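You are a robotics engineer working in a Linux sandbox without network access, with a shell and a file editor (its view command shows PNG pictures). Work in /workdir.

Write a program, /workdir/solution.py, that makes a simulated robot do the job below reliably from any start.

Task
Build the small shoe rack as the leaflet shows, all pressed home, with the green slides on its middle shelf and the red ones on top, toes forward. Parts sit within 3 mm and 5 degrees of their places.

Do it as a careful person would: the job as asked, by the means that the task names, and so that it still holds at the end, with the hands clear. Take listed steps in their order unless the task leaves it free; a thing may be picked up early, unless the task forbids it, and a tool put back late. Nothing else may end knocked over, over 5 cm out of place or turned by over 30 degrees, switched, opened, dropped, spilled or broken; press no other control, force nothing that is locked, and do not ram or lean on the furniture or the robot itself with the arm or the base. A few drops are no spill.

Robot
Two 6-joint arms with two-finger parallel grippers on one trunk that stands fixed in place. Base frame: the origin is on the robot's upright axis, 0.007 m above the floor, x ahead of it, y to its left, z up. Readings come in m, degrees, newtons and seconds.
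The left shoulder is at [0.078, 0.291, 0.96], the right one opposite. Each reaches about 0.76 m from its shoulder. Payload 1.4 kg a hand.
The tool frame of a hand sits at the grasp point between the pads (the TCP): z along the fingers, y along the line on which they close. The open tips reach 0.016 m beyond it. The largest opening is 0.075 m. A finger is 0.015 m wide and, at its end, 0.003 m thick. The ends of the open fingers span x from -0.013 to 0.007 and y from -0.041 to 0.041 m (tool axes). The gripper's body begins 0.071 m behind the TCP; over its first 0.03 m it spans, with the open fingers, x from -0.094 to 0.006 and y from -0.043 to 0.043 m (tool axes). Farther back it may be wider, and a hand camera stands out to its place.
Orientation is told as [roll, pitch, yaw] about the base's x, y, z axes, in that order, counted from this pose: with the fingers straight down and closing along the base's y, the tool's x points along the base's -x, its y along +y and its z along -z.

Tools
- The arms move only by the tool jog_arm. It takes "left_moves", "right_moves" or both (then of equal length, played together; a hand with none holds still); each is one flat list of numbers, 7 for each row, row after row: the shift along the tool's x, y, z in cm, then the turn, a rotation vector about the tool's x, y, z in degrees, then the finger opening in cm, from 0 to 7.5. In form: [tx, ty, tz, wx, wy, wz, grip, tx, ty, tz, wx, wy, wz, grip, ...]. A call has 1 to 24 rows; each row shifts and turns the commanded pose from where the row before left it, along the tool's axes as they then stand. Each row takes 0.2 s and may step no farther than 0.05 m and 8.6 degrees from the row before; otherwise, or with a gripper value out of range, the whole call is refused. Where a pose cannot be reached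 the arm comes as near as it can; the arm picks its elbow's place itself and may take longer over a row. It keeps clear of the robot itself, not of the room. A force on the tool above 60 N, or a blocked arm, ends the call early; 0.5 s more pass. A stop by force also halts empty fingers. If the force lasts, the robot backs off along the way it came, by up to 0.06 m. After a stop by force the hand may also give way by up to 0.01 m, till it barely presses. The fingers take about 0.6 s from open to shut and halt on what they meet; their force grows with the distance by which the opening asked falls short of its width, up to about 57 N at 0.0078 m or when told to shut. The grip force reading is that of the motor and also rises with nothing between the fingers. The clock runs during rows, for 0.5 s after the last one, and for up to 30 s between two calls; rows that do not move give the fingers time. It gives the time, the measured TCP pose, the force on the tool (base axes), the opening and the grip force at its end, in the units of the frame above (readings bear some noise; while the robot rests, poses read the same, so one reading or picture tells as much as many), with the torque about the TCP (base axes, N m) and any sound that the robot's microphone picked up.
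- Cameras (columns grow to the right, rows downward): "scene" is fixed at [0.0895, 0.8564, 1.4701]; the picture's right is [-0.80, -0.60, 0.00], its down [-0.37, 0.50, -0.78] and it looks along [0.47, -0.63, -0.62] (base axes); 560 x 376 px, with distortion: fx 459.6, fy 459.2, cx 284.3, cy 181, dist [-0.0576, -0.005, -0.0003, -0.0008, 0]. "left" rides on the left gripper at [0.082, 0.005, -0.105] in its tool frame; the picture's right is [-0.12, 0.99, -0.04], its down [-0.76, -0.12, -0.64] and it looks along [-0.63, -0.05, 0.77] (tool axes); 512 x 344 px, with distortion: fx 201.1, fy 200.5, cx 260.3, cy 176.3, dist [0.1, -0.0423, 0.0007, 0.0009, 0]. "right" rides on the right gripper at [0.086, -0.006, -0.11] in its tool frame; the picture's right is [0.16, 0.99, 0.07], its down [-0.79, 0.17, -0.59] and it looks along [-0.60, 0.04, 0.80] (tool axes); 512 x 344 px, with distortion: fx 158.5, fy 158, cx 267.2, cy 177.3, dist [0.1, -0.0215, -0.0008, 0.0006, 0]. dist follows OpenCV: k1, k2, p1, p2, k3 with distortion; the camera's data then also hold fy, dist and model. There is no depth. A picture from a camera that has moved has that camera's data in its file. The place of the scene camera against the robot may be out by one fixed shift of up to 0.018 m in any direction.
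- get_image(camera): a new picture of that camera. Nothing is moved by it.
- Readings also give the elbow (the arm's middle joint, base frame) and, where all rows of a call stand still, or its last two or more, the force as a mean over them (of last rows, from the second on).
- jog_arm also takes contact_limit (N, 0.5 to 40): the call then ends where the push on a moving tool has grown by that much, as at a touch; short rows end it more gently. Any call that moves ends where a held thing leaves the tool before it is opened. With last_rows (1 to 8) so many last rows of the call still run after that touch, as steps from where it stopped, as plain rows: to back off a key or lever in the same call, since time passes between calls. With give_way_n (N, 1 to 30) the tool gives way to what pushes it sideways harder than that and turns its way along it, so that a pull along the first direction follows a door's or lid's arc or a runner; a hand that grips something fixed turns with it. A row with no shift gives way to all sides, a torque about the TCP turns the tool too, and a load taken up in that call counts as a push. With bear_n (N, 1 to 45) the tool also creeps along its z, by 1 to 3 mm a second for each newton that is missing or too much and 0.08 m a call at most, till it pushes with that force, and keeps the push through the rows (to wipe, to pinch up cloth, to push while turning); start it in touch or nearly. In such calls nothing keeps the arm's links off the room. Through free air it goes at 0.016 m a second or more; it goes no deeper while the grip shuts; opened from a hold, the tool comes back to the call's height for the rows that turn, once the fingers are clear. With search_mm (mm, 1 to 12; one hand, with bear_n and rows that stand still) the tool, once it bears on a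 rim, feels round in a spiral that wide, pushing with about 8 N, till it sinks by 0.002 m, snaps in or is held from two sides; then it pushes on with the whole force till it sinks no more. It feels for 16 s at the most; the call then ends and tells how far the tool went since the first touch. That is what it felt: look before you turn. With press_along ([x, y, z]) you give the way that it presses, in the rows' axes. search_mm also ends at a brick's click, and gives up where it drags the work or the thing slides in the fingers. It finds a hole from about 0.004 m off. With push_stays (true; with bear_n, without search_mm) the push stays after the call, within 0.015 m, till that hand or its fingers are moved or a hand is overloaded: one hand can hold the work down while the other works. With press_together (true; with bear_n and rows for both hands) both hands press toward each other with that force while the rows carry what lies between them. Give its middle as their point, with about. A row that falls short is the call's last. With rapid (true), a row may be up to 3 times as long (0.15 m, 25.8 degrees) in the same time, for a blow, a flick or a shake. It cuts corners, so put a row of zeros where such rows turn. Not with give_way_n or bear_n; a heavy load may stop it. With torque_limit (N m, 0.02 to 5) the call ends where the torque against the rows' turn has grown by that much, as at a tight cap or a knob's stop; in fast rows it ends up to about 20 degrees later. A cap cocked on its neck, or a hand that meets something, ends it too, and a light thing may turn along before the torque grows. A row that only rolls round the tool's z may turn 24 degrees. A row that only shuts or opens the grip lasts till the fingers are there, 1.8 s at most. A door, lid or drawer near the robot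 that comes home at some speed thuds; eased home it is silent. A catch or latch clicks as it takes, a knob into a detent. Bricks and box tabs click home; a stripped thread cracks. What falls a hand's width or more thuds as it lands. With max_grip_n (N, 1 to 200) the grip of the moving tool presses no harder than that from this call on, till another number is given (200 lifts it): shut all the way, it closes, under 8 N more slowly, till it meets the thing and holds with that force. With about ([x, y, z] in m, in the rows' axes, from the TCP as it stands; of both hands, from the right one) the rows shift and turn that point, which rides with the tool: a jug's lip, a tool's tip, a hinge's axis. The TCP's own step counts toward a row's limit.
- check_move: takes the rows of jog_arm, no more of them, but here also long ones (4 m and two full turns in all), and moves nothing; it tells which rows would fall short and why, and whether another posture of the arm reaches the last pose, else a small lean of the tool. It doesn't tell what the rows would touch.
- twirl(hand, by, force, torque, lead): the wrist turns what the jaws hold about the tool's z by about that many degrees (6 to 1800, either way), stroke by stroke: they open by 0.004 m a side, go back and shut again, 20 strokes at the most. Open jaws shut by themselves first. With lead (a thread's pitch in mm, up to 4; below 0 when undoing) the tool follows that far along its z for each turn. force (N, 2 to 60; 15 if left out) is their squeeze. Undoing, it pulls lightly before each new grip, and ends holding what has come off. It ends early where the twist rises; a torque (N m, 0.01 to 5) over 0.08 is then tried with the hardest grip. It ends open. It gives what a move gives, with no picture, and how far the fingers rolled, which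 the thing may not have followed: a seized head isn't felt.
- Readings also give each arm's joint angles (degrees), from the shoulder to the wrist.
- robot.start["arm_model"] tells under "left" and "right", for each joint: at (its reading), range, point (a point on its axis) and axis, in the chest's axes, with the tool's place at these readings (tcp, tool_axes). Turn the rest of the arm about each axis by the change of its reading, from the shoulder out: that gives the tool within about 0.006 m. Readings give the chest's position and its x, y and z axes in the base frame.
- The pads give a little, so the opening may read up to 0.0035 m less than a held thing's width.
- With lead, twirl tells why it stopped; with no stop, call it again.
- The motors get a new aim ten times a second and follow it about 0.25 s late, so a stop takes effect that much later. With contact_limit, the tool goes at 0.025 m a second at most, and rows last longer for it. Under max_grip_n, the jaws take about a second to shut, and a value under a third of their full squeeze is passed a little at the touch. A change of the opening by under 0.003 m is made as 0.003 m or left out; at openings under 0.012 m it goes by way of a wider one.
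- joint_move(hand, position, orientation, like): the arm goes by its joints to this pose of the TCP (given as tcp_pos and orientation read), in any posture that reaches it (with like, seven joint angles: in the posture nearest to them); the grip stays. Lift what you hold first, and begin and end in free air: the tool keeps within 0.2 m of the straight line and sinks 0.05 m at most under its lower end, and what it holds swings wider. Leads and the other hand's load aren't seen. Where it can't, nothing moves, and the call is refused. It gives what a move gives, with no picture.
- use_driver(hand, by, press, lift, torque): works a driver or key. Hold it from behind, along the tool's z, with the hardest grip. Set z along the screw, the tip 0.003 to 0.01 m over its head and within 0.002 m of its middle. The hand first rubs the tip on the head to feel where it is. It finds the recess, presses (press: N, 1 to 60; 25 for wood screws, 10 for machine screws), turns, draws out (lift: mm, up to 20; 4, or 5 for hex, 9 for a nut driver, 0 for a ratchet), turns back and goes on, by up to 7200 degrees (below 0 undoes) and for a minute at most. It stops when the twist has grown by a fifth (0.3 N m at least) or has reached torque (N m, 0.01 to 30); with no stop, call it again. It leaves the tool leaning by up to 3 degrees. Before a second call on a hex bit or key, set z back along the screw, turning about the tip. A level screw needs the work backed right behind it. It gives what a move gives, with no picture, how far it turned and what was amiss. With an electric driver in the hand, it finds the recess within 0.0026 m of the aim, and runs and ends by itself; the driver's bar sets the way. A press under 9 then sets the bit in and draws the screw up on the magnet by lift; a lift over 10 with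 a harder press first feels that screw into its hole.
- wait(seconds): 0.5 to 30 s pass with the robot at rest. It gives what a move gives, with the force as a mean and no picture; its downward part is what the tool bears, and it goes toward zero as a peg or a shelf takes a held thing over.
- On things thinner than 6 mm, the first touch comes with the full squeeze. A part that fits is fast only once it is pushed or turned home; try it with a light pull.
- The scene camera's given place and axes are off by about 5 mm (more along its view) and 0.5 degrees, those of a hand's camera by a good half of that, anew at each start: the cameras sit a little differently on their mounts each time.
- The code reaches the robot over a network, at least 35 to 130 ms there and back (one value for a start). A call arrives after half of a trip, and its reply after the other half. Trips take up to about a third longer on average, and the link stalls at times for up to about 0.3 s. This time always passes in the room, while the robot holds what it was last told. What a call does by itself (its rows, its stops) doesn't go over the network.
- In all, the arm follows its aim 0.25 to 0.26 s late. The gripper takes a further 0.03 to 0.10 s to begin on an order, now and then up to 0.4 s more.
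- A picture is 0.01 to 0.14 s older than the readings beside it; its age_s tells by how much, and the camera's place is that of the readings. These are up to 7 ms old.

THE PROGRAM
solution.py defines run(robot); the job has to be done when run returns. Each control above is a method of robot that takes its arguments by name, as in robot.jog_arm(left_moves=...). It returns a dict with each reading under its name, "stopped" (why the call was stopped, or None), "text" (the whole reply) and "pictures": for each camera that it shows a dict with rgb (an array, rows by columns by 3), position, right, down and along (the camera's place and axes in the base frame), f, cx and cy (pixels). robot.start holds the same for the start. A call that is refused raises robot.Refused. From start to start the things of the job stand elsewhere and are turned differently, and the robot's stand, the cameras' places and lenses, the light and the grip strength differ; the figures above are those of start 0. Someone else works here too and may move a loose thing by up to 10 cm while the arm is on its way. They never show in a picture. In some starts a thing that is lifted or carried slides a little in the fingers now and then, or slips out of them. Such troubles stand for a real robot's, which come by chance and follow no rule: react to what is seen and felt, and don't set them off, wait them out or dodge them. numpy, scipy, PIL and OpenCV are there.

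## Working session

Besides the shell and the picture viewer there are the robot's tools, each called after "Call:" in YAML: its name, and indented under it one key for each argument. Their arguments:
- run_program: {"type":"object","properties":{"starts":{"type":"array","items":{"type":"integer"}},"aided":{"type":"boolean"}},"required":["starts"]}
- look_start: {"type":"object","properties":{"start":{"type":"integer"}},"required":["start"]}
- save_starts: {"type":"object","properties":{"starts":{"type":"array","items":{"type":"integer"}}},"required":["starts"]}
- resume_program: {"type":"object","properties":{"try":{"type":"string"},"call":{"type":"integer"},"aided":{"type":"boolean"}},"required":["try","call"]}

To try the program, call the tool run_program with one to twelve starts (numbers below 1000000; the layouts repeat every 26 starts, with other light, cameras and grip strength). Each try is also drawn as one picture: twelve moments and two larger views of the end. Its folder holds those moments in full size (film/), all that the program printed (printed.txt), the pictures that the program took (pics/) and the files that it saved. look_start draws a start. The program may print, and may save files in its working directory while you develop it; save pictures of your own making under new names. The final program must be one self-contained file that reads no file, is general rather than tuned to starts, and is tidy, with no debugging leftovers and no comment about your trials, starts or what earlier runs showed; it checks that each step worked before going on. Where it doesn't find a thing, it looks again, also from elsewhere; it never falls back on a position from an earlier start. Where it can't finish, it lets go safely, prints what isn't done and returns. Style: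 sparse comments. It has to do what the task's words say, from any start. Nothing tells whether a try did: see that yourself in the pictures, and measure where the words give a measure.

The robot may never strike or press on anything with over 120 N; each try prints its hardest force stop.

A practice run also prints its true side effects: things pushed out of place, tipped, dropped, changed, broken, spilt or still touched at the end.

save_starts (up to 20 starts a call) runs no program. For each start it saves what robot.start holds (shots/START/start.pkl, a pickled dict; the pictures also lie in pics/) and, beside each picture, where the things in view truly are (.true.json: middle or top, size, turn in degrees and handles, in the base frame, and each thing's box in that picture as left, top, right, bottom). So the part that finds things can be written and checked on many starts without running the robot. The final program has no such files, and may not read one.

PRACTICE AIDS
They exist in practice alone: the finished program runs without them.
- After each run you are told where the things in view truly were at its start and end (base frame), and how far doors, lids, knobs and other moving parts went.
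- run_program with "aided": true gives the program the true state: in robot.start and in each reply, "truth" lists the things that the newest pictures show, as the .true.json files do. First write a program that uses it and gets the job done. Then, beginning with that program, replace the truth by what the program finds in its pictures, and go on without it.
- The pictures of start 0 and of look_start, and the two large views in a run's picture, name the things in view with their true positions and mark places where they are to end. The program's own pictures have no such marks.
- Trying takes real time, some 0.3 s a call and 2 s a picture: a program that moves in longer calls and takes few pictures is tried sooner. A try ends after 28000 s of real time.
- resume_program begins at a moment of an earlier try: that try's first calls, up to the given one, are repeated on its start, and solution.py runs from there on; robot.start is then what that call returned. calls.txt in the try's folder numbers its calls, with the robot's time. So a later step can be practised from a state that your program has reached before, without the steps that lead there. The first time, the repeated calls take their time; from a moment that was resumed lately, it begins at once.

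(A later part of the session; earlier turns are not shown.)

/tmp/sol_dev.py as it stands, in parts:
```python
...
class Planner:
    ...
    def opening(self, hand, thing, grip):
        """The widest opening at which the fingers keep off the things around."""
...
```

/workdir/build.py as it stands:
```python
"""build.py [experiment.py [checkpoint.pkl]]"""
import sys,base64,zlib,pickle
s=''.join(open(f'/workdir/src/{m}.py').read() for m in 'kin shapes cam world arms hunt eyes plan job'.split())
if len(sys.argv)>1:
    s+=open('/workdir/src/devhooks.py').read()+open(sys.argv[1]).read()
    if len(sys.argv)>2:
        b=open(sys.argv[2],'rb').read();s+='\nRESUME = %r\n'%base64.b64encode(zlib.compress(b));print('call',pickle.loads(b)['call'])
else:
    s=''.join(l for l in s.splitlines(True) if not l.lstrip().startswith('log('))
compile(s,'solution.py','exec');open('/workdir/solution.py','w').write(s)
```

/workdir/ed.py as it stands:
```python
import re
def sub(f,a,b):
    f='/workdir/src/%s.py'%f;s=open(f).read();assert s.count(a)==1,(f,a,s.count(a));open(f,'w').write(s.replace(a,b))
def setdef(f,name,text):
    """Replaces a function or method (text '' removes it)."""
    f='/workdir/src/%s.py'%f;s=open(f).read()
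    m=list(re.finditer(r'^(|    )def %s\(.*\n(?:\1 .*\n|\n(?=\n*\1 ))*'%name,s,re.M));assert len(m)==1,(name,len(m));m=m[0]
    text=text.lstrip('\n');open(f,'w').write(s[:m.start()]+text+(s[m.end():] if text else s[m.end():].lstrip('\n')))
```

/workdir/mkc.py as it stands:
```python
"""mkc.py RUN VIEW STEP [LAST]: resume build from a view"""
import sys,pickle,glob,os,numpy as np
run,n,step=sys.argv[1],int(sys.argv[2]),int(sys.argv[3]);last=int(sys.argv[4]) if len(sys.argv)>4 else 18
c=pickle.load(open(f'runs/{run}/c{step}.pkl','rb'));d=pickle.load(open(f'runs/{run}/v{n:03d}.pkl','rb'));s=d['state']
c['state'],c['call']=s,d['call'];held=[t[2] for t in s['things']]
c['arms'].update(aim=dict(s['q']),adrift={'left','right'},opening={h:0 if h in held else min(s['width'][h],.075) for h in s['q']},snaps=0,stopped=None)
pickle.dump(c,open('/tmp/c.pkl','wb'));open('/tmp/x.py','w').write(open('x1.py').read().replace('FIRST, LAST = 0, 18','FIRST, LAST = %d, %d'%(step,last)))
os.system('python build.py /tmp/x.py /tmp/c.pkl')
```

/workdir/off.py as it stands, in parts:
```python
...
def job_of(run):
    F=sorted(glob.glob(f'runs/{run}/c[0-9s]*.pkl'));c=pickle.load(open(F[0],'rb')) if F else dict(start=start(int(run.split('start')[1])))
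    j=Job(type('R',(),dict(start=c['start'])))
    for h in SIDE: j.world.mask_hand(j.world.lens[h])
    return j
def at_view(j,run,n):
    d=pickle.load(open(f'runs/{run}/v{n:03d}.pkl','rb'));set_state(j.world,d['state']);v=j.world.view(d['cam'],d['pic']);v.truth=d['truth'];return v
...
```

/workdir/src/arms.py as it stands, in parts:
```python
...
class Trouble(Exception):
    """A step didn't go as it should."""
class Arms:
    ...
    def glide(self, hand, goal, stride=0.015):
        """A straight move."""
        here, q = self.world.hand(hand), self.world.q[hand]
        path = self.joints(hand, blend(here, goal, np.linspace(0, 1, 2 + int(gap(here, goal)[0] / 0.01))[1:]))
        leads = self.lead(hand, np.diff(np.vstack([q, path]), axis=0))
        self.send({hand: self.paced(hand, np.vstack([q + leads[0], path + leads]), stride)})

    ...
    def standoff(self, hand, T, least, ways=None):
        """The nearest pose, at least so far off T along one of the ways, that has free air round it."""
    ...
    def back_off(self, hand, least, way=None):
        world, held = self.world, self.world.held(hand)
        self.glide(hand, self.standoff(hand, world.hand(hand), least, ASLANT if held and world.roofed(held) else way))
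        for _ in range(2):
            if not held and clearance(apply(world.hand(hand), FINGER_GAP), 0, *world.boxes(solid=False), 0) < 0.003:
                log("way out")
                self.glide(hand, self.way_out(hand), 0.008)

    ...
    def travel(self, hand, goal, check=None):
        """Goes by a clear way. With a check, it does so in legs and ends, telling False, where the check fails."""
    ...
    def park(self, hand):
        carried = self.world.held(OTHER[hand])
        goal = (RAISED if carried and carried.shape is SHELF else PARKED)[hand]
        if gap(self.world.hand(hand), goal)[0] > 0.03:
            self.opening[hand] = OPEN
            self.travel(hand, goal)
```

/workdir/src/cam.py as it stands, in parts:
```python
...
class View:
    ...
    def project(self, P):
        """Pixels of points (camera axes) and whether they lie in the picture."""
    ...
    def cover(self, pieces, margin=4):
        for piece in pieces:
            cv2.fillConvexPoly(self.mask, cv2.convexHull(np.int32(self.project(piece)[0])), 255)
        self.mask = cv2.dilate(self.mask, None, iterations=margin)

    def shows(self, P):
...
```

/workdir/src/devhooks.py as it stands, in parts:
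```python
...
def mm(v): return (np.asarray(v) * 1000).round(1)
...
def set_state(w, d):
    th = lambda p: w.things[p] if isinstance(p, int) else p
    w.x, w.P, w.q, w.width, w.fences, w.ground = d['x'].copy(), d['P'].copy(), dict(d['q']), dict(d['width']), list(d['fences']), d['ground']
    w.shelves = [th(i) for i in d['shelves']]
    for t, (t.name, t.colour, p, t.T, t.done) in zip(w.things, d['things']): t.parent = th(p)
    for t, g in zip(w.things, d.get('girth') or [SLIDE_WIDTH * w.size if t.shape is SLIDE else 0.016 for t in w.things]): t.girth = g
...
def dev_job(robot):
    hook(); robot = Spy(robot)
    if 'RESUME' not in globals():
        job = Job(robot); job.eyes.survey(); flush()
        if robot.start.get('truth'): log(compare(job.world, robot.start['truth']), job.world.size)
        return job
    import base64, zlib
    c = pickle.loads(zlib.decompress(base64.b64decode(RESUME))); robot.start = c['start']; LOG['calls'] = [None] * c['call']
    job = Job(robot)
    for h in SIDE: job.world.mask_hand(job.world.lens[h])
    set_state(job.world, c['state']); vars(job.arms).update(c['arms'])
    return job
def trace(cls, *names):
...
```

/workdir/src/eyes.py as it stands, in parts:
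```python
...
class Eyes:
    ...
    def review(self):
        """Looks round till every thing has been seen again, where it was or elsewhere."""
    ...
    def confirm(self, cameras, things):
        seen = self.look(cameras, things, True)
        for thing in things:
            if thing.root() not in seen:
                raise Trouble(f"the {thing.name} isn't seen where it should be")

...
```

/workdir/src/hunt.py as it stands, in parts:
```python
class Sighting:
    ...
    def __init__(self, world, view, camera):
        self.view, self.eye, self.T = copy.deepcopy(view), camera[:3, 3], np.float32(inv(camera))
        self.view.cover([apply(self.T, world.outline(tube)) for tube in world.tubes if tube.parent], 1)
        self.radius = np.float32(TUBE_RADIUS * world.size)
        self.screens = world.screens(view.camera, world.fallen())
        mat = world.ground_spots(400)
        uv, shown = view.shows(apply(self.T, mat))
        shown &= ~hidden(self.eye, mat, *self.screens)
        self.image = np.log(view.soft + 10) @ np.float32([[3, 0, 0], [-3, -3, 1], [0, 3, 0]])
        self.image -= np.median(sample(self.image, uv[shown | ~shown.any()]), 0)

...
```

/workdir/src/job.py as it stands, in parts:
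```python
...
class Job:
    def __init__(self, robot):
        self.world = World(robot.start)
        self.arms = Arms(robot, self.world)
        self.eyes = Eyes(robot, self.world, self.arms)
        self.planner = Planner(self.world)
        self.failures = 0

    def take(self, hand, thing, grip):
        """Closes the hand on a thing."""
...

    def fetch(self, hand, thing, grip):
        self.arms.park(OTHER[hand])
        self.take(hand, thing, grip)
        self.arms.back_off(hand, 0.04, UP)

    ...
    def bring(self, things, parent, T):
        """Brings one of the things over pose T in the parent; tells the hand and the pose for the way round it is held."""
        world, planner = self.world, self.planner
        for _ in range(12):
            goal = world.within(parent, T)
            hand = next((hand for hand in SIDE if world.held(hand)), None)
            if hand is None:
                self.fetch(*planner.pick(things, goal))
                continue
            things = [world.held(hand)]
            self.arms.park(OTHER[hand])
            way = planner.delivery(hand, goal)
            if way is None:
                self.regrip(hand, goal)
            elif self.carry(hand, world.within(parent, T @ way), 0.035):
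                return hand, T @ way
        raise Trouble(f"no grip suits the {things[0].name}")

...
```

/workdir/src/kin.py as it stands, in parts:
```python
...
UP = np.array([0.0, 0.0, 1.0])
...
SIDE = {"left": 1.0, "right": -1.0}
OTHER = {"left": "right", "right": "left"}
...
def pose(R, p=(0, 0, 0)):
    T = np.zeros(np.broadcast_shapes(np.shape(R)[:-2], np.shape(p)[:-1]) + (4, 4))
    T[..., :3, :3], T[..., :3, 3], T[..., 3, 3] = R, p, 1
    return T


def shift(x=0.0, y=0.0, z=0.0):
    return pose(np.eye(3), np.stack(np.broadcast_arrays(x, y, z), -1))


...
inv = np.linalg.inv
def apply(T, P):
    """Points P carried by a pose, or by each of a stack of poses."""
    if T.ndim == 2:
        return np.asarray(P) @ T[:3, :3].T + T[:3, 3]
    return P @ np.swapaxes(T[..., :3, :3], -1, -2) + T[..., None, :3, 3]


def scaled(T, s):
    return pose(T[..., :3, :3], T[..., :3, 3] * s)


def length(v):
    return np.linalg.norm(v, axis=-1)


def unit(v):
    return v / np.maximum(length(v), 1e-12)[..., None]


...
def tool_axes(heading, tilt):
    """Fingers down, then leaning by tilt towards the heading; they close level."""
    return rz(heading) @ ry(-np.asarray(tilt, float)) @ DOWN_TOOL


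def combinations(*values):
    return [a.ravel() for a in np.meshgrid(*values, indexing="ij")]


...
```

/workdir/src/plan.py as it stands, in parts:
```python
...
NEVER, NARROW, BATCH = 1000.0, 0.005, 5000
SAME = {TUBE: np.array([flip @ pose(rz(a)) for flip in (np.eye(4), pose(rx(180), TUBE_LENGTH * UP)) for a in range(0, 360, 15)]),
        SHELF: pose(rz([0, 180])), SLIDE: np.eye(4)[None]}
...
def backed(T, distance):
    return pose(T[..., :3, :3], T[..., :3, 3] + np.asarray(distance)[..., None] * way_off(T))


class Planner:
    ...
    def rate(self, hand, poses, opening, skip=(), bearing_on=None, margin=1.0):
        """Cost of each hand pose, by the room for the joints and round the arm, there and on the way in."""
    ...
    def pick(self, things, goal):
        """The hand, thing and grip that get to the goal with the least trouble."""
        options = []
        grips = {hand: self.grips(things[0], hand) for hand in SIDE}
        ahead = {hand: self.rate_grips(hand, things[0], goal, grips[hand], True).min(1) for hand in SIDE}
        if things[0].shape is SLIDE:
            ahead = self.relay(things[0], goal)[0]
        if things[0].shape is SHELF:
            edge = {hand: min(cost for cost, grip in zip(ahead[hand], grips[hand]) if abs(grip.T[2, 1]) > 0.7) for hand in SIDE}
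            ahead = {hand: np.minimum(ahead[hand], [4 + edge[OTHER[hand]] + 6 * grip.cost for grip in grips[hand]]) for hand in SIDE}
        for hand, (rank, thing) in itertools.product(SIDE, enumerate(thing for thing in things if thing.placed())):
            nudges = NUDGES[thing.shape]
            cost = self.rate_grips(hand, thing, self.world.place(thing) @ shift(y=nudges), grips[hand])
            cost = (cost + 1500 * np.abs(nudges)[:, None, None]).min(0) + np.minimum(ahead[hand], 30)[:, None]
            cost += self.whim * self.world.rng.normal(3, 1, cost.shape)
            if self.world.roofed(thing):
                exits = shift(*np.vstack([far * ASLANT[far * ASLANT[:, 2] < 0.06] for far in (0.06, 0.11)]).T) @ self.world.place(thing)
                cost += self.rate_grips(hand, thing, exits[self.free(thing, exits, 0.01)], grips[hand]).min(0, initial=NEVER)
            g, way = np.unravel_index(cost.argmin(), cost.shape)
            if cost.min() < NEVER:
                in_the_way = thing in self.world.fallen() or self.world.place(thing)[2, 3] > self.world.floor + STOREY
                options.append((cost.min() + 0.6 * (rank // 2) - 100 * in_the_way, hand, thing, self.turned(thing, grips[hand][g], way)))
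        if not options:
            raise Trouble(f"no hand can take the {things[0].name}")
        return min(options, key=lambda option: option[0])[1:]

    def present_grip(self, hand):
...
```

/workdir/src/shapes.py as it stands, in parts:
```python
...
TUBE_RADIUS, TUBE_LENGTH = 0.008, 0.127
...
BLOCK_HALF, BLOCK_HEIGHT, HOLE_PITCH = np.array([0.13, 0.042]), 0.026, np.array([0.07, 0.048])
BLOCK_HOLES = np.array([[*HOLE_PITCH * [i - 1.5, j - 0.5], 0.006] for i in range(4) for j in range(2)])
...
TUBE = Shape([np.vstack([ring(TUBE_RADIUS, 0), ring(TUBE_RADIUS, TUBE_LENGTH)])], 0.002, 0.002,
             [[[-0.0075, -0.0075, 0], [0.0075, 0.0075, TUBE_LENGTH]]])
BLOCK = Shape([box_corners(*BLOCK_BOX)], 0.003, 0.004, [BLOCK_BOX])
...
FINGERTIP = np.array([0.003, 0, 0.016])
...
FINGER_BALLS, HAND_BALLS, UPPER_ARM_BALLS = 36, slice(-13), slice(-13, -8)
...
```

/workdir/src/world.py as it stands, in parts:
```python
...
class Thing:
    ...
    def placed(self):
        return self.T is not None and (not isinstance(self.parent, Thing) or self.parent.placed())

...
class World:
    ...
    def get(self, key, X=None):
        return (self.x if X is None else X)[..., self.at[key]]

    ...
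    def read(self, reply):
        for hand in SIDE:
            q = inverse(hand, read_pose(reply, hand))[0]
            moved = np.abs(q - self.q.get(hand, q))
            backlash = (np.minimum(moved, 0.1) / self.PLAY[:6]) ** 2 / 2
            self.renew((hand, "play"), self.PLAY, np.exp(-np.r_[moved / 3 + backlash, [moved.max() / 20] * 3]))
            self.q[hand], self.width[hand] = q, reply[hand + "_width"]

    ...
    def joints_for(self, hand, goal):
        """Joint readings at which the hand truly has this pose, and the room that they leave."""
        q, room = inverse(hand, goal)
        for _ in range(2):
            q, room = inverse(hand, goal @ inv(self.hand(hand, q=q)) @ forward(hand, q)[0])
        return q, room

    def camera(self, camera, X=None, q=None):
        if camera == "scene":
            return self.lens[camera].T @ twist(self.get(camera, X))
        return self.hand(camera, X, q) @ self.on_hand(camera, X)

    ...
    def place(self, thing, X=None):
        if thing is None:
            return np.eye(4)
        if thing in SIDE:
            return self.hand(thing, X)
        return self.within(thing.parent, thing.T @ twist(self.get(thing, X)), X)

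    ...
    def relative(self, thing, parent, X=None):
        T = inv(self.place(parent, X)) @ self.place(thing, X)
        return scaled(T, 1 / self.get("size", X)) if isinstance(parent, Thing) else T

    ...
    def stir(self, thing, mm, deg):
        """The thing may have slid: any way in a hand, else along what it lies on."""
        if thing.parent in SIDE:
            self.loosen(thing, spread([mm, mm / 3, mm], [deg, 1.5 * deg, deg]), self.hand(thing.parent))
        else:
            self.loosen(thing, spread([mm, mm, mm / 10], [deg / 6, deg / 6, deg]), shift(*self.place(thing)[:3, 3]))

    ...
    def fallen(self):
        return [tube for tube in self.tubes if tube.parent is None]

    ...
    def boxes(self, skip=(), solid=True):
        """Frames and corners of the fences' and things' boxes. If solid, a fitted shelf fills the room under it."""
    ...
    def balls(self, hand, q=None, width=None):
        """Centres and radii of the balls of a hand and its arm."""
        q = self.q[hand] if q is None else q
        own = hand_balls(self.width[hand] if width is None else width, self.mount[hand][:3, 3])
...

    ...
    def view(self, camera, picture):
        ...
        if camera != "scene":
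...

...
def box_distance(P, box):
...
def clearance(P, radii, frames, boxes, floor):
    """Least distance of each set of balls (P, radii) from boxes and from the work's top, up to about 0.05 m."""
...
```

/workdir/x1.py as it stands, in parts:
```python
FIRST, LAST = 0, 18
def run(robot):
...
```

View /workdir/v/a.png

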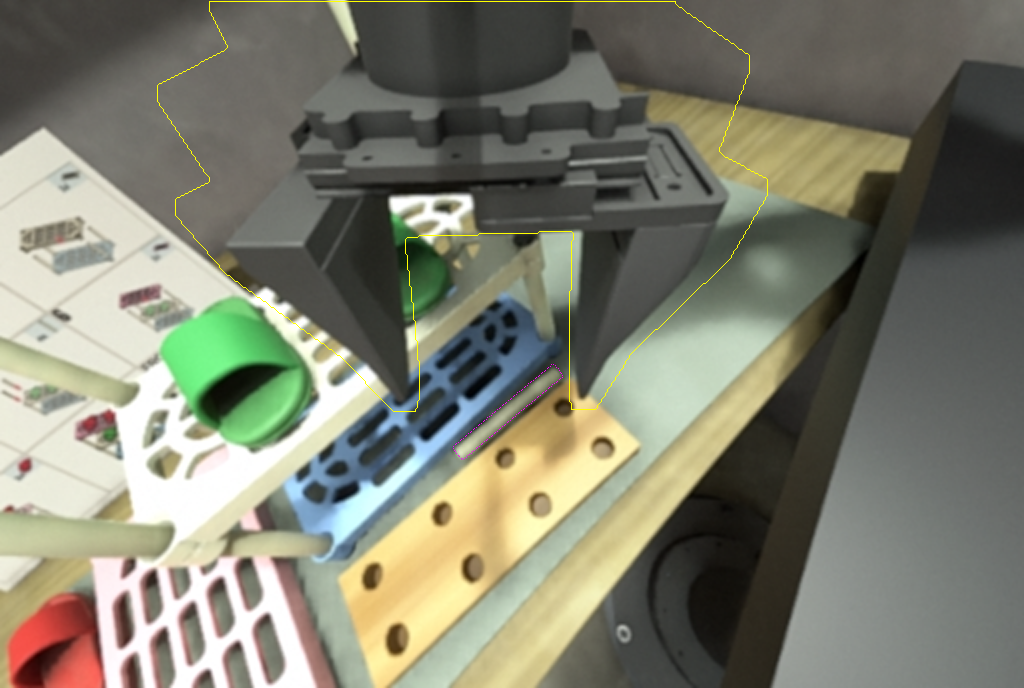

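```bash
cd /workdir && grep -n "def roofed" -A6 src/world.py; grep -n "^FINGER" src/shapes.py; cat > t52.py <<'E'
exec(open('off.py').read())
run='060_start9';j=job_of(run);w=j.world;v=at_view(j,run,307);tube=w.fallen()[0];T=w.place(tube);s=w.size
for h in SIDE:
  for along in (0.016,0.04):
    G=[(t,sh,pose(tool_axes(0,t),(TUBE_LENGTH*s-along)*UP)@shift(z=-sh)) for t in range(-120,121,6) for sh in (0,.008,.011)]
    P=T@scaled(SAME[TUBE],s)@np.array([g[2] for g in G])[:,None];out=[]
    q,room=w.joints_for(h,P);c,r=w.balls(h,q,2*TUBE_RADIUS*s+NARROW);B=(*w.boxes([tube]),w.floor)
    f,b=(clearance(c[...,p,:],r[p],*B) for p in np.s_[:FINGER_BALLS,FINGER_BALLS:])
    R=[]
    for Q in (backed(P,.04),P@shift(z=-.04)):
        q2,room2=w.joints_for(h,Q);c,r=w.balls(h,q2,2*TUBE_RADIUS*s+NARROW);R+=[clearance(c[...,p,:],r[p],*B) for p in np.s_[:FINGER_BALLS,FINGER_BALLS:]]
    m=np.where(room>2,np.minimum(f+.006,b),-1)
    for g,k in zip(*np.unravel_index(np.argsort(-m,None)[:5],m.shape)): print(h,along,G[g][:2],k,'askew %.2f room %.0f'%(P[g,k,2,1],room[g,k]),mm([f[g,k],b[g,k]]),mm([x[g,k] for x in R]))
E
python t52.py
```

```text
269:    def roofed(self, thing):
270-        """Whether part of a thing lies under a shelf, or nearly."""
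271-        P = self.outline(thing) + ring(0.006, 0)[:, None]
272-        return (self.top(P + UP) > P[..., 2] + 0.05).any()
273-
274-    def balls(self, hand, q=None, width=None):
275-        """Centres and radii of the balls of a hand and its arm."""
128:FINGER_Z = np.array([-0.072, -0.056, -0.040, -0.020, -0.008, 0.0, 0.007, 0.013, 0.016])
129:FINGER_BACK = np.array([-0.068, -0.056, -0.0437, -0.0304, -0.023, -0.0178, -0.0114, -0.0059, -0.002])
130:FINGER_THICK = np.array([0.029, 0.028, 0.0198, 0.0111, 0.0069, 0.0057, 0.0045, 0.0034, 0.003])
131:FINGER_FRONT = 0.005
132:FINGERTIP = np.array([0.003, 0, 0.016])
133:FINGER_GAP = np.array([[x, 0, z] for z, back in zip(FINGER_Z[::2], FINGER_BACK[::2]) for x in (back, FINGER_FRONT)])
134:FINGER_BALLS, HAND_BALLS, UPPER_ARM_BALLS = 36, slice(-13), slice(-13, -8)
left 0.016 (-72, 0.011) 10 askew 0.50 room 42 [-5.3  9.4] [ 5.7 27.2  5.7 27.2]
left 0.016 (-78, 0.011) 10 askew 0.50 room 44 [-5.5 11.3] [ 7. 30.  7. 30.]
left 0.016 (-84, 0.011) 10 askew 0.50 room 47 [-5.8 12.6] [ 7.9 32.   7.9 32. ]
left 0.016 (-66, 0.011) 10 askew 0.50 room 40 [-5.9  7.1] [ 4.2 23.8  4.2 23.8]
left 0.016 (96, 0.011) 22 askew -0.50 room 5 [-5.9  2.2] [ 8.3 22.4  8.3 22.4]
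left 0.04 (108, 0.008) 26 askew 0.50 room 51 [-5.5 15.2] [ 5.1 32.9  5.1 32.9]
left 0.04 (-90, 0.008) 10 askew 0.50 room 55 [-5.5 14.1] [ 6.5 34.   6.5 34. ]
left 0.04 (-96, 0.008) 10 askew 0.50 room 60 [-5.6 10.1] [ 6.7 29.7  6.7 29.7]
left 0.04 (102, 0.008) 26 askew 0.50 room 55 [-5.6 16.9] [ 6.3 35.6  6.3 35.6]
left 0.04 (-84, 0.008) 10 askew 0.50 room 51 [-5.6 13.4] [ 5.9 32.8  5.9 32.8]
right 0.016 (-42, 0.011) 38 askew -0.50 room 21 [-5.3 17.9] [ 6.5 38.1  6.5 38.1]
right 0.016 (114, 0.011) 22 askew -0.50 room 67 [-5.3 13.1] [ 5.1 32.8  5.1 32.8]
right 0.016 (108, 0.011) 22 askew -0.50 room 64 [-5.4 11.2] [ 6.5 31.3  6.5 31.3]
right 0.016 (102, 0.011) 22 askew -0.50 room 61 [-5.7  6.9] [ 7.5 27.2  7.5 27.2]
right 0.016 (-36, 0.011) 38 askew -0.50 room 17 [-5.8 10.1] [ 7.6 30.6  7.6 30.6]
right 0.04 (96, 0.008) 22 askew -0.50 room 59 [-5.5  2.9] [ 6.3 23.1  6.3 23.1]
right 0.04 (-72, 0.008) 38 askew -0.50 room 53 [-5.6 16.7] [ 5.8 36.8  5.8 36.8]
right 0.04 (102, 0.008) 22 askew -0.50 room 61 [-5.8  7.6] [ 5.6 27.9  5.6 27.9]
right 0.04 (-78, 0.008) 38 askew -0.50 room 61 [-5.8 12.5] [ 6.8 32.7  6.8 32.7]
right 0.04 (114, 0.011) 22 askew -0.50 room 60 [-5.8 15.3] [ 5.6 35.   5.6 35. ]
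```

```bash
cd /workdir && grep -n "BLOCK" src/shapes.py; sed -n 1,58p src/kin.py | grep -n "def pose" -A22; sed -n '/def put/,/def boxes/p' src/world.py | head -130; sed -n '/def search/,$p' src/world.py
```

```text
12:BLOCK_HALF, BLOCK_HEIGHT, HOLE_PITCH = np.array([0.13, 0.042]), 0.026, np.array([0.07, 0.048])
13:BLOCK_HOLES = np.array([[*HOLE_PITCH * [i - 1.5, j - 0.5], 0.006] for i in range(4) for j in range(2)])
116:BLOCK_BOX = [[*-BLOCK_HALF, 0], [*BLOCK_HALF, BLOCK_HEIGHT]]
122:BLOCK = Shape([box_corners(*BLOCK_BOX)], 0.003, 0.004, [BLOCK_BOX])
52:def pose(R, p=(0, 0, 0)):
53-    T = np.zeros(np.broadcast_shapes(np.shape(R)[:-2], np.shape(p)[:-1]) + (4, 4))
54-    T[..., :3, :3], T[..., :3, 3], T[..., 3, 3] = R, p, 1
55-    return T
56-
57-
58-def shift(x=0.0, y=0.0, z=0.0):
    def put(self, thing, parent, T, sigma):
        thing.parent, thing.T = parent, T
        self.renew(thing, sigma)

    def attach(self, thing, parent):
        T, at = self.relative(thing, parent), self.at[thing]
        F = np.eye(len(self.x))
        F[at] = self.linear(lambda X: untwist(inv(T) @ self.relative(thing, parent, X)), self.x)[1]
        self.x[at], self.P = 0, F @ self.P @ F.T
        thing.parent, thing.T = parent, T

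    def loosen(self, thing, sigma, frame=None):
        """The thing may have moved by so much, in the axes of frame and about its origin."""
        A = np.eye(4) if frame is None else inv(self.place(thing)) @ frame
        G = np.kron(np.eye(2), A[:3, :3])
        G[:3, 3:] = np.cross(A[:3, 3], A[:3, :3].T).T
        thing.T = thing.T @ twist(self.get(thing))
        self.x[self.at[thing]] = 0
        self.P[self.at[thing], self.at[thing]] += G * np.square(sigma) @ G.T

    def stir(self, thing, mm, deg):
        """The thing may have slid: any way in a hand, else along what it lies on."""
        if thing.parent in SIDE:
            self.loosen(thing, spread([mm, mm / 3, mm], [deg, 1.5 * deg, deg]), self.hand(thing.parent))
        else:
            self.loosen(thing, spread([mm, mm, mm / 10], [deg / 6, deg / 6, deg]), shift(*self.place(thing)[:3, 3]))

    def swings(self, thing):
        """Turns about the line between the pads by which a held thing may have swung down."""
        x, _, z = apply(thing.T, thing.shape.middle * self.size)
        down = -self.hand(thing.parent)[2, :3]
        most = wrap(np.degrees(np.arctan2(down[0], down[2]) - np.arctan2(x, z)))
        return np.sign(most) * np.arange(30, min(abs(most), 90) + 10, 25)

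    def rest(self, thing, lying, level):
        """The thing lies on the work as in this pose: level on the mat, or perhaps partly off it."""
        def residual(X):
            T = self.place(thing, X)
            return np.c_[T[:, 2, 3:] - self.get("floor", X) - lying[2, 3] * self.get("size", X), T[:, :2, :3] @ lying[2, :3]]
        self.assume(residual, (spread(0.4, 0.2) if level else spread(2.5, 1.2))[2:5])

    def vagueness(self, thing):
        """How far off a thing's place beside the first shelf may be."""
        return np.sqrt(np.trace(self.doubt(lambda X: self.relative(thing, self.shelves[0], X)[:, :3, 3])) / 3 + 1e-12)

    def known(self):
        return [thing for thing in self.things if thing.placed()]

    def snapshot(self, thing):
        return thing.parent, thing.T, self.x.copy(), self.P.copy()

    def restore(self, thing, snapshot):
        thing.parent, thing.T, self.x, self.P = *snapshot[:2], snapshot[2].copy(), snapshot[3].copy()

    def fallen(self):
        return [tube for tube in self.tubes if tube.parent is None]

    def held(self, hand):
        return next((thing for thing in self.known() if thing.parent == hand), None)

    # -- what stands in the way

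    def mark_out(self):
        """Notes where the work surely bears, and fences off what lies behind and beside the things."""
        self.ground = np.vstack([apply(self.place(thing), box_corners(*thing.shape.boxes[0])[::2] * self.size / 2)[:, :2]
                                 for thing in self.known() if thing.parent is None])
        frame = self.place(self.shelves[0]) @ self.facing(self.shelves[0])
        points = apply(inv(frame), np.vstack([self.outline(thing) for thing in self.known()]))
        right, back = points.max(0)[:2] + [0.12, 0.03]
        self.fences += [(frame, np.array([[-2, back, -1], [2, 2, 0.25]])), (frame, np.array([[right, -2, -1], [2, 2, 2]])),
                        (frame, np.array([[-2, back + 0.12, -1], [2, 2, 2]]))]

    def ground_spots(self, n):
        """Up to n spots where the work surely bears."""
        hull, spots = cv2.convexHull(np.float32(self.ground)), self.rng.uniform(self.ground.min(0), self.ground.max(0), (n, 2))
        return np.array([[*spot, self.floor] for spot in spots if cv2.pointPolygonTest(hull, tuple(spot), False) > 0])

    def facing(self, shelf):
        """The turn that makes a shelf's y point away from the robot."""
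        return pose(rz(0 if self.place(shelf)[0, 1] > 0 else 180))

    def boxes(self, skip=(), solid=True):
    def search(self, view, thing, ways):
        """Looks for a thing all over a picture. A way is how it may lie: its turn and height over the work."""
        before, best = self.snapshot(thing), None
        slide, was = thing.shape is SLIDE, yaw_of(self.place(thing)) if thing.placed() else 0
        for lying in ways:
            metric = shift(z=self.floor) @ scaled(lying, self.size)
            askew = slide or lying[2, 3] > SHELF_HEIGHT
            for T, turn in itertools.product(self.candidates(view, thing, metric), (0, 180)):
                if not (self.borne(T) if slide else -90 <= wrap(yaw_of(T) + turn - was) < 90):
                    continue
                self.put(thing, None, pose(rz(turn) @ T[:3, :3], T[:3, 3]), spread([30 if thing is self.block else 9, 9, 9], 9 if askew else 3))
                if self.ground is None or not askew:
                    self.rest(thing, lying, self.ground is None and thing.shape is not SHELF)
                fit = None if self.overlaps(thing) else self.match(view, thing)
                if fit and fit.share > 0.8 and colour_share(view, thing, fit) > 0.7:
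                    self.loosen(thing, spread([100, 100, 0], [0, 0, 45]), shift(*T[:3, 3]))
                    self.take(fit, fit.seen, fit.prior)
                    merit = fit.count * fit.share ** 4
                    if not self.overlaps(thing) and not self.doubles(view, thing) and (best is None or merit > best[0]):
                        best, thing.fit = (merit, self.snapshot(thing)), fit
                self.restore(thing, before)
        if best:
            self.restore(thing, best[1])
        return bool(best)

    def overlaps(self, thing):
        core = apply(self.place(thing), (thing.shape.points + thing.shape.middle) / 2 * self.size)
        frames, boxes = self.boxes([other for other in self.things if thing in (other, other.parent, other.root())], False)
        inside = apply(frames, core)
        return ((inside > boxes[:, :1]) & (inside < boxes[:, 1:])).all(2).any(0).mean() > 0.15

    def doubles(self, view, thing):
        """Whether another thing of its kind lies on the same line of sight, so that the picture may just show that one."""
        eye = self.camera(view.camera)[:3, 3]
        rays = {other: self.outline(other).mean(0) - eye for other in self.known() if other.shape is thing.shape}
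        return sum(length(np.cross(ray, unit(rays[thing]))) < 0.85 * thing.shape.boxes[0, 1, 1] for ray in rays.values()) > 1


def colour_of(view, thing, fit):
    """Red over green and blue over green, as logarithms, just inside the edges."""
    uv = view.project(apply(fit.pose, fit.edges[:, :3] - thing.shape.inset * fit.edges[:, 6:9]))[0]
    logs = np.log(sample(view.soft, uv) + 5)
    return logs[:, ::2] - logs[:, 1:2]


def colour_share(view, thing, fit):
    red, blue = colour_of(view, thing, fit).T
    test = {"green": (red < -0.2) & (blue < -0.15), "red": red > 0.5, "wood": (red - blue > 0.1) | (fit.edges[:, 10] > 0)}
    return np.mean(test.get(thing.colour, True))


def hidden(eye, P, frames, boxes, centres, radii):
    """Whether boxes or balls lie between eye (one, or one for each point) and the points P."""
    eye = np.atleast_2d(eye)
    a = apply(frames, eye)
    step = apply(frames, P) - a + 1e-12
    t0, t1 = (boxes[:, :1] - a) / step, (boxes[:, 1:] - a) / step
    near, far = np.minimum(t0, t1).max(2), np.maximum(t0, t1).min(2)
    ray, to_ball = P - eye, centres[:, None] - eye
    t = np.clip((to_ball * ray).sum(2) / (ray * ray).sum(1), 0, 1)
    return ((near < far) & (near < 1) & (far > 0)).any(0) | (length(to_ball - t[..., None] * ray) < radii[:, None]).any(0)


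def box_distance(P, box):
    d = np.abs(P - box.mean(0)) - (box[1] - box[0]) / 2
    return length(np.maximum(d, 0)) + np.minimum(d.max(-1), 0)


def clearance(P, radii, frames, boxes, floor):
    """Least distance of each set of balls (P, radii) from boxes and from the work's top, up to about 0.05 m."""
    flat = np.float32(P.reshape(-1, 3))
    room = np.minimum(flat[:, 2] - floor, 0.1)
    for T, box in zip(np.float32(frames), np.float32(boxes)):
        local = T[:3, :3] @ flat.T + T[:3, 3:]
        near = np.flatnonzero(((local > box[0, :, None] - 0.1) & (local < box[1, :, None] + 0.1)).all(0))
        room[near] = np.minimum(room[near], box_distance(local[:, near].T, box))
    return (room.reshape(P.shape[:-1]) - radii).min(-1)


def self_distance(P, radii, upper_arm):
    """Least distance of each set of balls from the arms' bases and from an upper arm."""
    start, way = upper_arm[..., :1, :], upper_arm[..., -1:, :] - upper_arm[..., :1, :]
    t = np.clip(((P - start) * way).sum(-1) / (way * way).sum(-1), 0, 1)
    from_base = np.maximum(np.abs(P) - arm_base("left"), [-1, -1, 0])
    return (np.minimum(length(P - start - t[..., None] * way) - 0.042, length(from_base) - 0.067) - radii).min(-1)


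def ball_distance(P, radii, centres, other_radii):
    P, centres = np.float32(P), np.float32(centres)
    square = (P * P).sum(-1)[..., None] - 2 * P @ centres.T + (centres * centres).sum(1)
    return ((np.sqrt(np.abs(square)) - np.float32(other_radii)).min(-1) - radii).min(-1)
```

```bash
cd /workdir && python - <<'E'
from ed import *
sub('world','''    eye = np.atleast_2d(eye)
    a = apply(frames, eye)
    step = apply(frames, P) - a + 1e-12
    t0, t1 = (boxes[:, :1] - a) / step, (boxes[:, 1:] - a) / step
    near, far = np.minimum(t0, t1).max(2), np.maximum(t0, t1).min(2)
    ray, to_ball = P - eye, centres[:, None] - eye
    t = np.clip((to_ball * ray).sum(2) / (ray * ray).sum(1), 0, 1)
    return ((near < far) & (near < 1) & (far > 0)).any(0) | (length(to_ball - t[..., None] * ray) < radii[:, None]).any(0)
''','''    eye = np.atleast_2d(eye)
    a = apply(frames, eye)
    step = apply(frames, P) - a + 1e-12
    t0, t1 = (boxes[:, :1] - a) / step, (boxes[:, 1:] - a) / step
    near, far = np.minimum(t0, t1).max(2), np.maximum(t0, t1).min(2)
    ray = unit(P - eye)
    ahead = centres @ ray.T - (eye * ray).sum(1)
    t = np.clip(ahead, 0, length(P - eye))
    grazed = length(centres[:, None] - eye) ** 2 + t * (t - 2 * ahead) < radii[:, None] ** 2
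    return ((near < far) & (near < 1) & (far > 0)).any(0) | grazed.any(0)
''')
sub('hunt','''        self.view, self.eye, self.T = copy.deepcopy(view), camera[:3, 3], np.float32(inv(camera))
''','''        self.view, self.eye, self.T = copy.copy(view), camera[:3, 3], np.float32(inv(camera))
''')
sub('cam','''        for piece in pieces:
            cv2.fillConvexPoly(self.mask, cv2.convexHull(np.int32(self.project(piece)[0])), 255)
        self.mask = cv2.dilate(self.mask, None, iterations=margin)
''','''        mask = self.mask.copy()
        for piece in pieces:
            cv2.fillConvexPoly(mask, cv2.convexHull(np.int32(self.project(piece)[0])), 255)
        self.mask = cv2.dilate(mask, None, iterations=margin)
''')
sub('plan','''        """The hand, thing and grip that get to the goal with the least trouble."""''','''        """The hand, thing and grip that get to the goal with the least trouble, or None."""''')
sub('plan','''        if not options:
            raise Trouble(f"no hand can take the {things[0].name}")
        return min(options, key=lambda option: option[0])[1:]
''','''        return min(options, key=lambda option: option[0])[1:] if options else None

    def hook(self, near, pull):
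        """A hand and its pose in the block for a pull with the shut fingertips in a hole, as near a spot as can be."""
        world, block = self.world, self.world.block
        mouths = (BLOCK_HOLES * (1 - UP) + BLOCK_HEIGHT * UP) * world.size
        poses = pose(tool_axes(*combinations(range(0, 360, 15), (12, 20, 28)))[:, None], mouths - 0.007 * UP) @ shift(*-FINGERTIP)
        ends = world.place(block) @ np.array([poses, pull @ poses])
        costs = {hand: self.rate(hand, ends, 0, [block]).sum(0) + 20 * length(mouths - near) for hand in SIDE}
        hand = min(SIDE, key=lambda hand: costs[hand].min())
        if costs[hand].min() >= NEVER:
            raise Trouble("no hand can move the block")
        return hand, poses.reshape(-1, 4, 4)[costs[hand].argmin()]
''')
sub('job','''        self.failures = 0

''','''        self.failures, self.block_pulled = 0, False

''')
sub('job','''    def fetch(self, hand, thing, grip):
        self.arms.park(OTHER[hand])
''','''    def make_room(self, thing):
        """Draws the emptied block a little off the rack, once, for a tube that has fallen between the two."""
        world, arms, block = self.world, self.arms, self.world.block
        spot = thing.shape is TUBE and thing.placed() and apply(world.relative(thing, block), TUBE.middle * world.size)
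        if self.block_pulled or spot is False or box_distance(spot, BLOCK.boxes[0] * world.size) > 0.05:
            raise Trouble(f"no hand can take the {thing.name}")
        pull = shift(y=-0.025 * np.sign(world.relative(world.shelves[0], block)[1, 3]))
        hand, T = self.planner.hook(spot, pull)
        arms.park(OTHER[hand])
        arms.opening[hand] = 0
        arms.travel(hand, arms.standoff(hand, world.place(block) @ T, 0.04, UP))
        for height in (0.015, 0):
            self.eyes.confirm([hand, "scene"], [block])
            arms.glide(hand, shift(z=height) @ world.place(block) @ T, 0.008)
        self.block_pulled = True
        arms.glide(hand, world.place(block) @ pull @ T, 0.004)
        block.T = block.T @ pull
        world.stir(block, 8, 6)
        arms.back_off(hand, 0.04, UP)
        self.eyes.review()

    def fetch(self, things, goal):
        choice = self.planner.pick(things, goal)
        if choice is None:
            return self.make_room(things[0])
        hand, thing, grip = choice
        self.arms.park(OTHER[hand])
''')
sub('job','''                self.fetch(*planner.pick(things, goal))
''','''                self.fetch(things, goal)
''')
E
grep -n "def placed" -A3 src/world.py; python t51.py | tail -5; sed 's/FIRST, LAST = 0, 18/FIRST, LAST = 10, 11/; s/'"'put_down',"'/'"'put_down', 'make_room',"'/' x1.py > /tmp/x.py; python build.py /tmp/x.py runs/060_start9/c10.pkl
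```

```text
22:    def placed(self):
23-        return self.T is not None and (not isinstance(self.parent, Thing) or self.parent.placed())
24-
25-    def root(self):
sight [98, 100]
hunt [0, 136]
vantage [0, 84]
relay [0, 22]
search [0, 29]
call 588
```

Call:
resume_program:
  try: "060_start9"
  call: 588
  aided: true

```text
start 9: the program ran to its end; ended at 882 s after 41 calls; force stops 0; side effects: none; picture: runs/061_start9/film.png
truly, at the start (base frame, m): small blue shelf middle [0.478, 0.017, 0.761], turned -105.0 degrees; small green slide middle [0.238, -0.347, 0.771], turned 133.0 degrees; small green slide middle [0.383, -0.369, 0.771], turned 161.0 degrees; small red slide middle [0.482, 0.422, 0.771], turned 6.0 degrees; small red slide middle [0.618, 0.381, 0.771], turned 0.0 degrees; small cream shelf middle [0.374, -0.221, 0.761], turned 164.0 degrees; small pink shelf middle [0.504, 0.277, 0.761], turned 165.0 degrees; short tube middle [0.32, -0.043, 0.817], turned -52.0 degrees; short tube middle [0.274, -0.027, 0.817], turned 52.0 degrees; short tube middle [0.344, 0.025, 0.817], turned -85.0 degrees; short tube middle [0.298, 0.042, 0.817], turned 17.0 degrees; short tube middle [0.368, 0.094, 0.817], turned 12.0 degrees; short tube middle [0.322, 0.11, 0.817], turned 173.0 degrees; short tube middle [0.392, 0.162, 0.817], turned -160.0 degrees; short tube middle [0.345, 0.178, 0.817], turned 145.0 degrees; tube block middle [0.333, 0.068, 0.759], turned 71.0 degrees
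truly, at the end (base frame, m): small blue shelf middle [0.475, 0.016, 0.761], turned -105.0 degrees; small green slide middle [0.459, -0.041, 0.937], turned 165.0 degrees; small green slide middle [0.49, 0.072, 0.937], turned 165.0 degrees; small red slide middle [0.482, 0.422, 0.771], turned 6.0 degrees; small red slide middle [0.618, 0.381, 0.771], turned 0.0 degrees; small cream shelf middle [0.475, 0.016, 0.895], turned -105.0 degrees; small pink shelf middle [0.504, 0.277, 0.761], turned 165.0 degrees; short tube middle [0.574, 0.137, 0.83], turned 57.0 degrees; short tube middle [0.376, -0.105, 0.83], turned 101.0 degrees; short tube middle [0.501, -0.138, 0.83], turned 144.0 degrees; short tube middle [0.449, 0.17, 0.83], turned -9.0 degrees; short tube middle [0.373, -0.016, 0.754], turned 160.0 degrees; short tube middle [0.575, 0.137, 0.964], turned -108.0 degrees; short tube middle [0.501, -0.138, 0.964], turned -156.0 degrees; short tube middle [0.449, 0.17, 0.964], turned -138.0 degrees
FAILED at 10 TypeError('cannot unpack non-iterable int object')
[]
cpu 18 MB 318
```

```bash
cd /workdir && grep -v "view [0-9]* [a-z]* *$" runs/061_start9/log.txt | cut -c1-140 | tail -60
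```

```text
[  844 #607]   view 9 left pi0(535,1.00,0.2) bl2(364,0.88,0.1) cr1(115,0.93,0.2) gr4(51,0.91,0.3) gr5(55,0.73,0.3) re6(104,0.95,0.3) re7(110
[  844 #607]   view 10 right pi0(217,0.94,0.3) cr1(130,0.84,0.6) BL3(77,0.95,1.1) gr4(107,0.78,0.4) gr5(91,0.85,0.6) re6(50,0.94,0.6)
[  850 #612]   view 11 scene pi0(592,1.00,0.1) bl2(364,0.95,0.1) cr1(111,0.96,0.1) BL3(195,0.98,0.1) gr5(69,0.73,0.1) re6(129,0.94,0.2) re7(
[  850 #612]   view 12 left pi0(562,0.98,0.4) bl2(303,0.96,0.5) cr1(139,0.87,0.4) BL3(78,1.00,1.5) gr4(33,0.70,0.4) gr5(84,0.82,0.6) re6(75,
[  850 #612]   view 13 right bl2(191,0.95,0.7) cr1(115,0.91,0.8) !gr4(71,0.58,0.4) gr5(53,0.79,0.7)
[  855 #616]   view 14 scene pi0(592,1.00,0.1) bl2(385,0.94,0.1) cr1(164,0.99,0.1) BL3(168,0.99,0.1) gr4(116,0.91,0.1) gr5(65,0.80,0.2) re6(
[  855 #616]   view 15 left bl2(266,0.94,0.6) cr1(124,0.95,0.9) BL3(58,1.00,0.3) gr4(32,0.76,0.4) gr5(52,0.70,0.3)
[  855 #616]   view 16 right cr1(135,0.94,0.5) bl2(174,0.87,0.4) !gr4(73,0.59,0.3) gr5(53,0.80,0.5)
[  861 #621]   view 17 scene pi0(592,1.00,0.1) bl2(63,0.83,0.0) BL3(106,0.99,0.2) re6(126,0.92,0.2) re7(113,0.95,0.2)
[  861 #621]   view 18 left pi0(354,0.99,1.4) bl2(438,0.90,0.7) cr1(53,0.81,0.1) BL3(153,0.94,0.2) gr4(46,0.78,0.3) gr5(50,0.71,0.3) re6(123
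[  861 #621]   view 19 right bl2(336,0.93,0.5) cr1(89,0.82,0.3) BL3(107,0.93,0.7) gr4(80,0.63,0.3) gr5(43,0.90,0.3)
[  865 #625]   view 20 scene pi0(592,1.00,0.1) bl2(382,0.93,0.1) cr1(145,0.98,0.1) BL3(179,0.99,0.0) gr4(120,0.94,0.2) gr5(40,0.75,0.1) re6(
[  865 #625]   view 21 left re7(39,1.00,0.5)
[  865 #625]   view 22 right bl2(330,0.93,0.3) cr1(85,0.82,0.2) BL3(106,0.91,0.8) gr4(90,0.70,0.2) gr5(43,0.90,0.1)
[  865 #625] > hunt tube12 
[  865 #625] Traceback (most recent call last):
  File "solution.py", line 2477, in run
    checkpoint(job, n); log('STEP', n, name); job.attempt(f, *a)
                                              ~~~~~~~~~~~^^^^^^^
  File "solution.py", line 2331, in attempt
    return step(*arguments)
  File "solution.py", line 2255, in set_tube
    self.fit(tubes, shelf, self.world.facing(shelf) @ shift(*corner - SOCKET_DEPTH * UP), 0 * UP[None], TUBE_LENGTH * UP[None])
    ~~~~~~~~^^^^^^^^^^^^^^^^^^^^^^^^^^^^^^^^^^^^^^^^^^^^^^^^^^^^^^^^^^^^^^^^^^^^^^^^^^^^^^^^^^^^^^^^^^^^^^^^^^^^^^^^^^^^^^^^^^^
  File "solution.py", line 2232, in fit
    hand, T = self.bring(things, parent, home)
              ~~~~~~~~~~^^^^^^^^^^^^^^^^^^^^^^
  File "solution.py", line 2122, in bring
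    self.fetch(things, goal)
    ~~~~~~~~~~^^^^^^^^^^^^^^
  File "solution.py", line 2061, in fetch
    return self.make_room(things[0])
           ~~~~~~~~~~~~~~^^^^^^^^^^^
  File "solution.py", line 2462, in g
    return f(s, *a, **k)
  File "solution.py", line 2056, in make_room
    self.eyes.review()
    ~~~~~~~~~~~~~~~~^^
  File "solution.py", line 2462, in g
    return f(s, *a, **k)
  File "solution.py", line 1544, in review
    self.hunt(tube, sightings)
    ~~~~~~~~~^^^^^^^^^^^^^^^^^
  File "solution.py", line 2462, in g
    return f(s, *a, **k)
  File "solution.py", line 1552, in hunt
    T, merit = TubeHunt(world, old, sightings).best()
               ~~~~~~~~~~~~~~~~~~~~~~~~~~~~~~~~~~~~^^
  File "solution.py", line 1439, in best
    merits = self.merit(self.new, ends, True) - self.staleness(ends, 0.001, 5)
                                                ~~~~~~~~~~~~~~^^^^^^^^^^^^^^^^
  File "solution.py", line 1433, in staleness
    return 0.7 * (outside | leaning) * self.merit(self.old, self.round_about(ends, step, n), False).max(1)
                                       ~~~~~~~~~~^^^^^^^^^^^^^^^^^^^^^^^^^^^^^^^^^^^^^^^^^^^^^^^^^^
  File "solution.py", line 1389, in merit
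    total, count = sum(np.array(sighting.signs(P, careful)) for sighting in sightings)
    ^^^^^^^^^^^^
TypeError: cannot unpack non-iterable int object

[  865 #625] > draw_back
```

```bash
cd /workdir && cut -c1-150 runs/061_start9/log.txt | head -12; python - <<'E'
import pickle
for n in (1,3,5,8,20):
    print([(u['centre'],u['yaw']) for u in pickle.load(open('runs/061_start9/v%03d.pkl'%n,'rb'))['truth'] if 'block' in u['name']])
from ed import *
sub('devhooks','''    set_state(job.world, c['state']); vars(job.arms).update(c['arms'])
''','''    for d in c.get('first', []):
        set_state(job.world, d['state']); job.eyes.first_views.append((job.world.view(d['cam'], d['pic']), job.world.q.get(d['cam'])))
    set_state(job.world, c['state']); vars(job.arms).update(c['arms'])
''')
s=open('build.py').read()
s=s.replace("b=open(sys.argv[2],'rb').read();","c=pickle.load(open(sys.argv[2],'rb'));c['first']=[pickle.load(open('%s/v%03d.pkl'%(sys.argv[3],n),'rb')) for n in range(1,10)] if len(sys.argv)>3 else [];b=pickle.dumps(c);")
open('build.py','w').write(s)
s=open('mkc.py').read().replace("/tmp/c.pkl')\n","/tmp/c.pkl runs/'+run)\n");open('mkc.py','w').write(s)
E
tail -1 mkc.py; python build.py /tmp/x.py runs/060_start9/c10.pkl runs/060_start9
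```

```text
[    0 #588] CHECKPOINT 10
[    0 #588] STEP 10 a tube on the cream shelf
[    0 #588] > make_room tube12
[  825 #592]   view 1 left bl2(234,0.89,1.4) BL3(83,1.00,0.6)
[  825 #592]   view 2 scene bl2(291,0.96,0.8) cr1(143,0.98,0.6) pi0(592,1.00,0.1) BL3(166,0.98,0.8)
[  827 #595]   view 3 left bl2(203,0.84,0.4) BL3(70,0.95,0.5)
[  827 #595]   view 4 scene bl2(328,0.97,0.2) cr1(139,0.99,0.3) pi0(592,1.00,0.1) BL3(151,0.99,0.4)
[  834 #598] > review
[  840 #603]   view 5 scene pi0(592,1.00,0.1) bl2(295,0.96,0.2) BL3(197,0.99,2.1) gr4(47,0.98,0.7) re6(129,0.93,0.2) re7(112,0.93,0.2)
[  840 #603]   view 6 left pi0(535,1.00,1.1) bl2(359,0.87,0.4) cr1(110,0.92,0.4) gr4(52,0.91,0.8) gr5(56,0.75,0.5) re6(105,0.96,0.6) re7(109,0.95,1.0)
[  840 #603]   view 7 right bl2(252,0.88,0.4) cr1(91,0.75,0.6) gr4(84,0.65,0.6) gr5(67,0.74,0.7)
[  844 #607]   view 8 scene pi0(592,1.00,0.1) bl2(288,0.94,0.2) BL3(197,0.99,0.1) gr4(38,0.79,0.1) re6(129,0.93,0.2) re7(111,0.94,0.3)
[([0.335, 0.068, 0.759], 71.0)]
[([0.335, 0.068, 0.759], 71.0)]
[([0.327, 0.068, 0.759], 69.0)]
[]
[]
os.system('python build.py /tmp/x.py /tmp/c.pkl runs/'+run)
call 588
```

Call:
resume_program:
  try: "060_start9"
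  call: 588
  aided: true

```text
start 9: the program ran to its end; ended at 1092 s after 204 calls; force stops 0; side effects: none; picture: runs/062_start9/film.png
truly, at the start (base frame, m): small blue shelf middle [0.478, 0.017, 0.761], turned -105.0 degrees; small green slide middle [0.238, -0.347, 0.771], turned 133.0 degrees; small green slide middle [0.383, -0.369, 0.771], turned 161.0 degrees; small red slide middle [0.482, 0.422, 0.771], turned 6.0 degrees; small red slide middle [0.618, 0.381, 0.771], turned 0.0 degrees; small cream shelf middle [0.374, -0.221, 0.761], turned 164.0 degrees; small pink shelf middle [0.504, 0.277, 0.761], turned 165.0 degrees; short tube middle [0.32, -0.043, 0.817], turned -52.0 degrees; short tube middle [0.274, -0.027, 0.817], turned 52.0 degrees; short tube middle [0.344, 0.025, 0.817], turned -85.0 degrees; short tube middle [0.298, 0.042, 0.817], turned 17.0 degrees; short tube middle [0.368, 0.094, 0.817], turned 12.0 degrees; short tube middle [0.322, 0.11, 0.817], turned 173.0 degrees; short tube middle [0.392, 0.162, 0.817], turned -160.0 degrees; short tube middle [0.345, 0.178, 0.817], turned 145.0 degrees; tube block middle [0.333, 0.068, 0.759], turned 71.0 degrees
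truly, at the end (base frame, m): small blue shelf middle [0.475, 0.016, 0.761], turned -105.0 degrees; small green slide middle [0.459, -0.041, 0.937], turned 165.0 degrees; small green slide middle [0.49, 0.072, 0.937], turned 165.0 degrees; small red slide middle [0.482, 0.422, 0.771], turned 6.0 degrees; small red slide middle [0.618, 0.381, 0.771], turned 0.0 degrees; small cream shelf middle [0.475, 0.016, 0.895], turned -105.0 degrees; small pink shelf middle [0.504, 0.277, 0.761], turned 165.0 degrees; short tube middle [0.575, 0.137, 0.83], turned 57.0 degrees; short tube middle [0.376, -0.105, 0.83], turned 101.0 degrees; short tube middle [0.501, -0.138, 0.83], turned 144.0 degrees; short tube middle [0.449, 0.17, 0.83], turned -9.0 degrees; short tube middle [0.376, -0.105, 0.964], turned -155.0 degrees; short tube middle [0.575, 0.137, 0.964], turned -108.0 degrees; short tube middle [0.501, -0.138, 0.964], turned -156.0 degrees; short tube middle [0.449, 0.17, 0.964], turned -138.0 degrees
DONE
[]
cpu 46 MB 434
```

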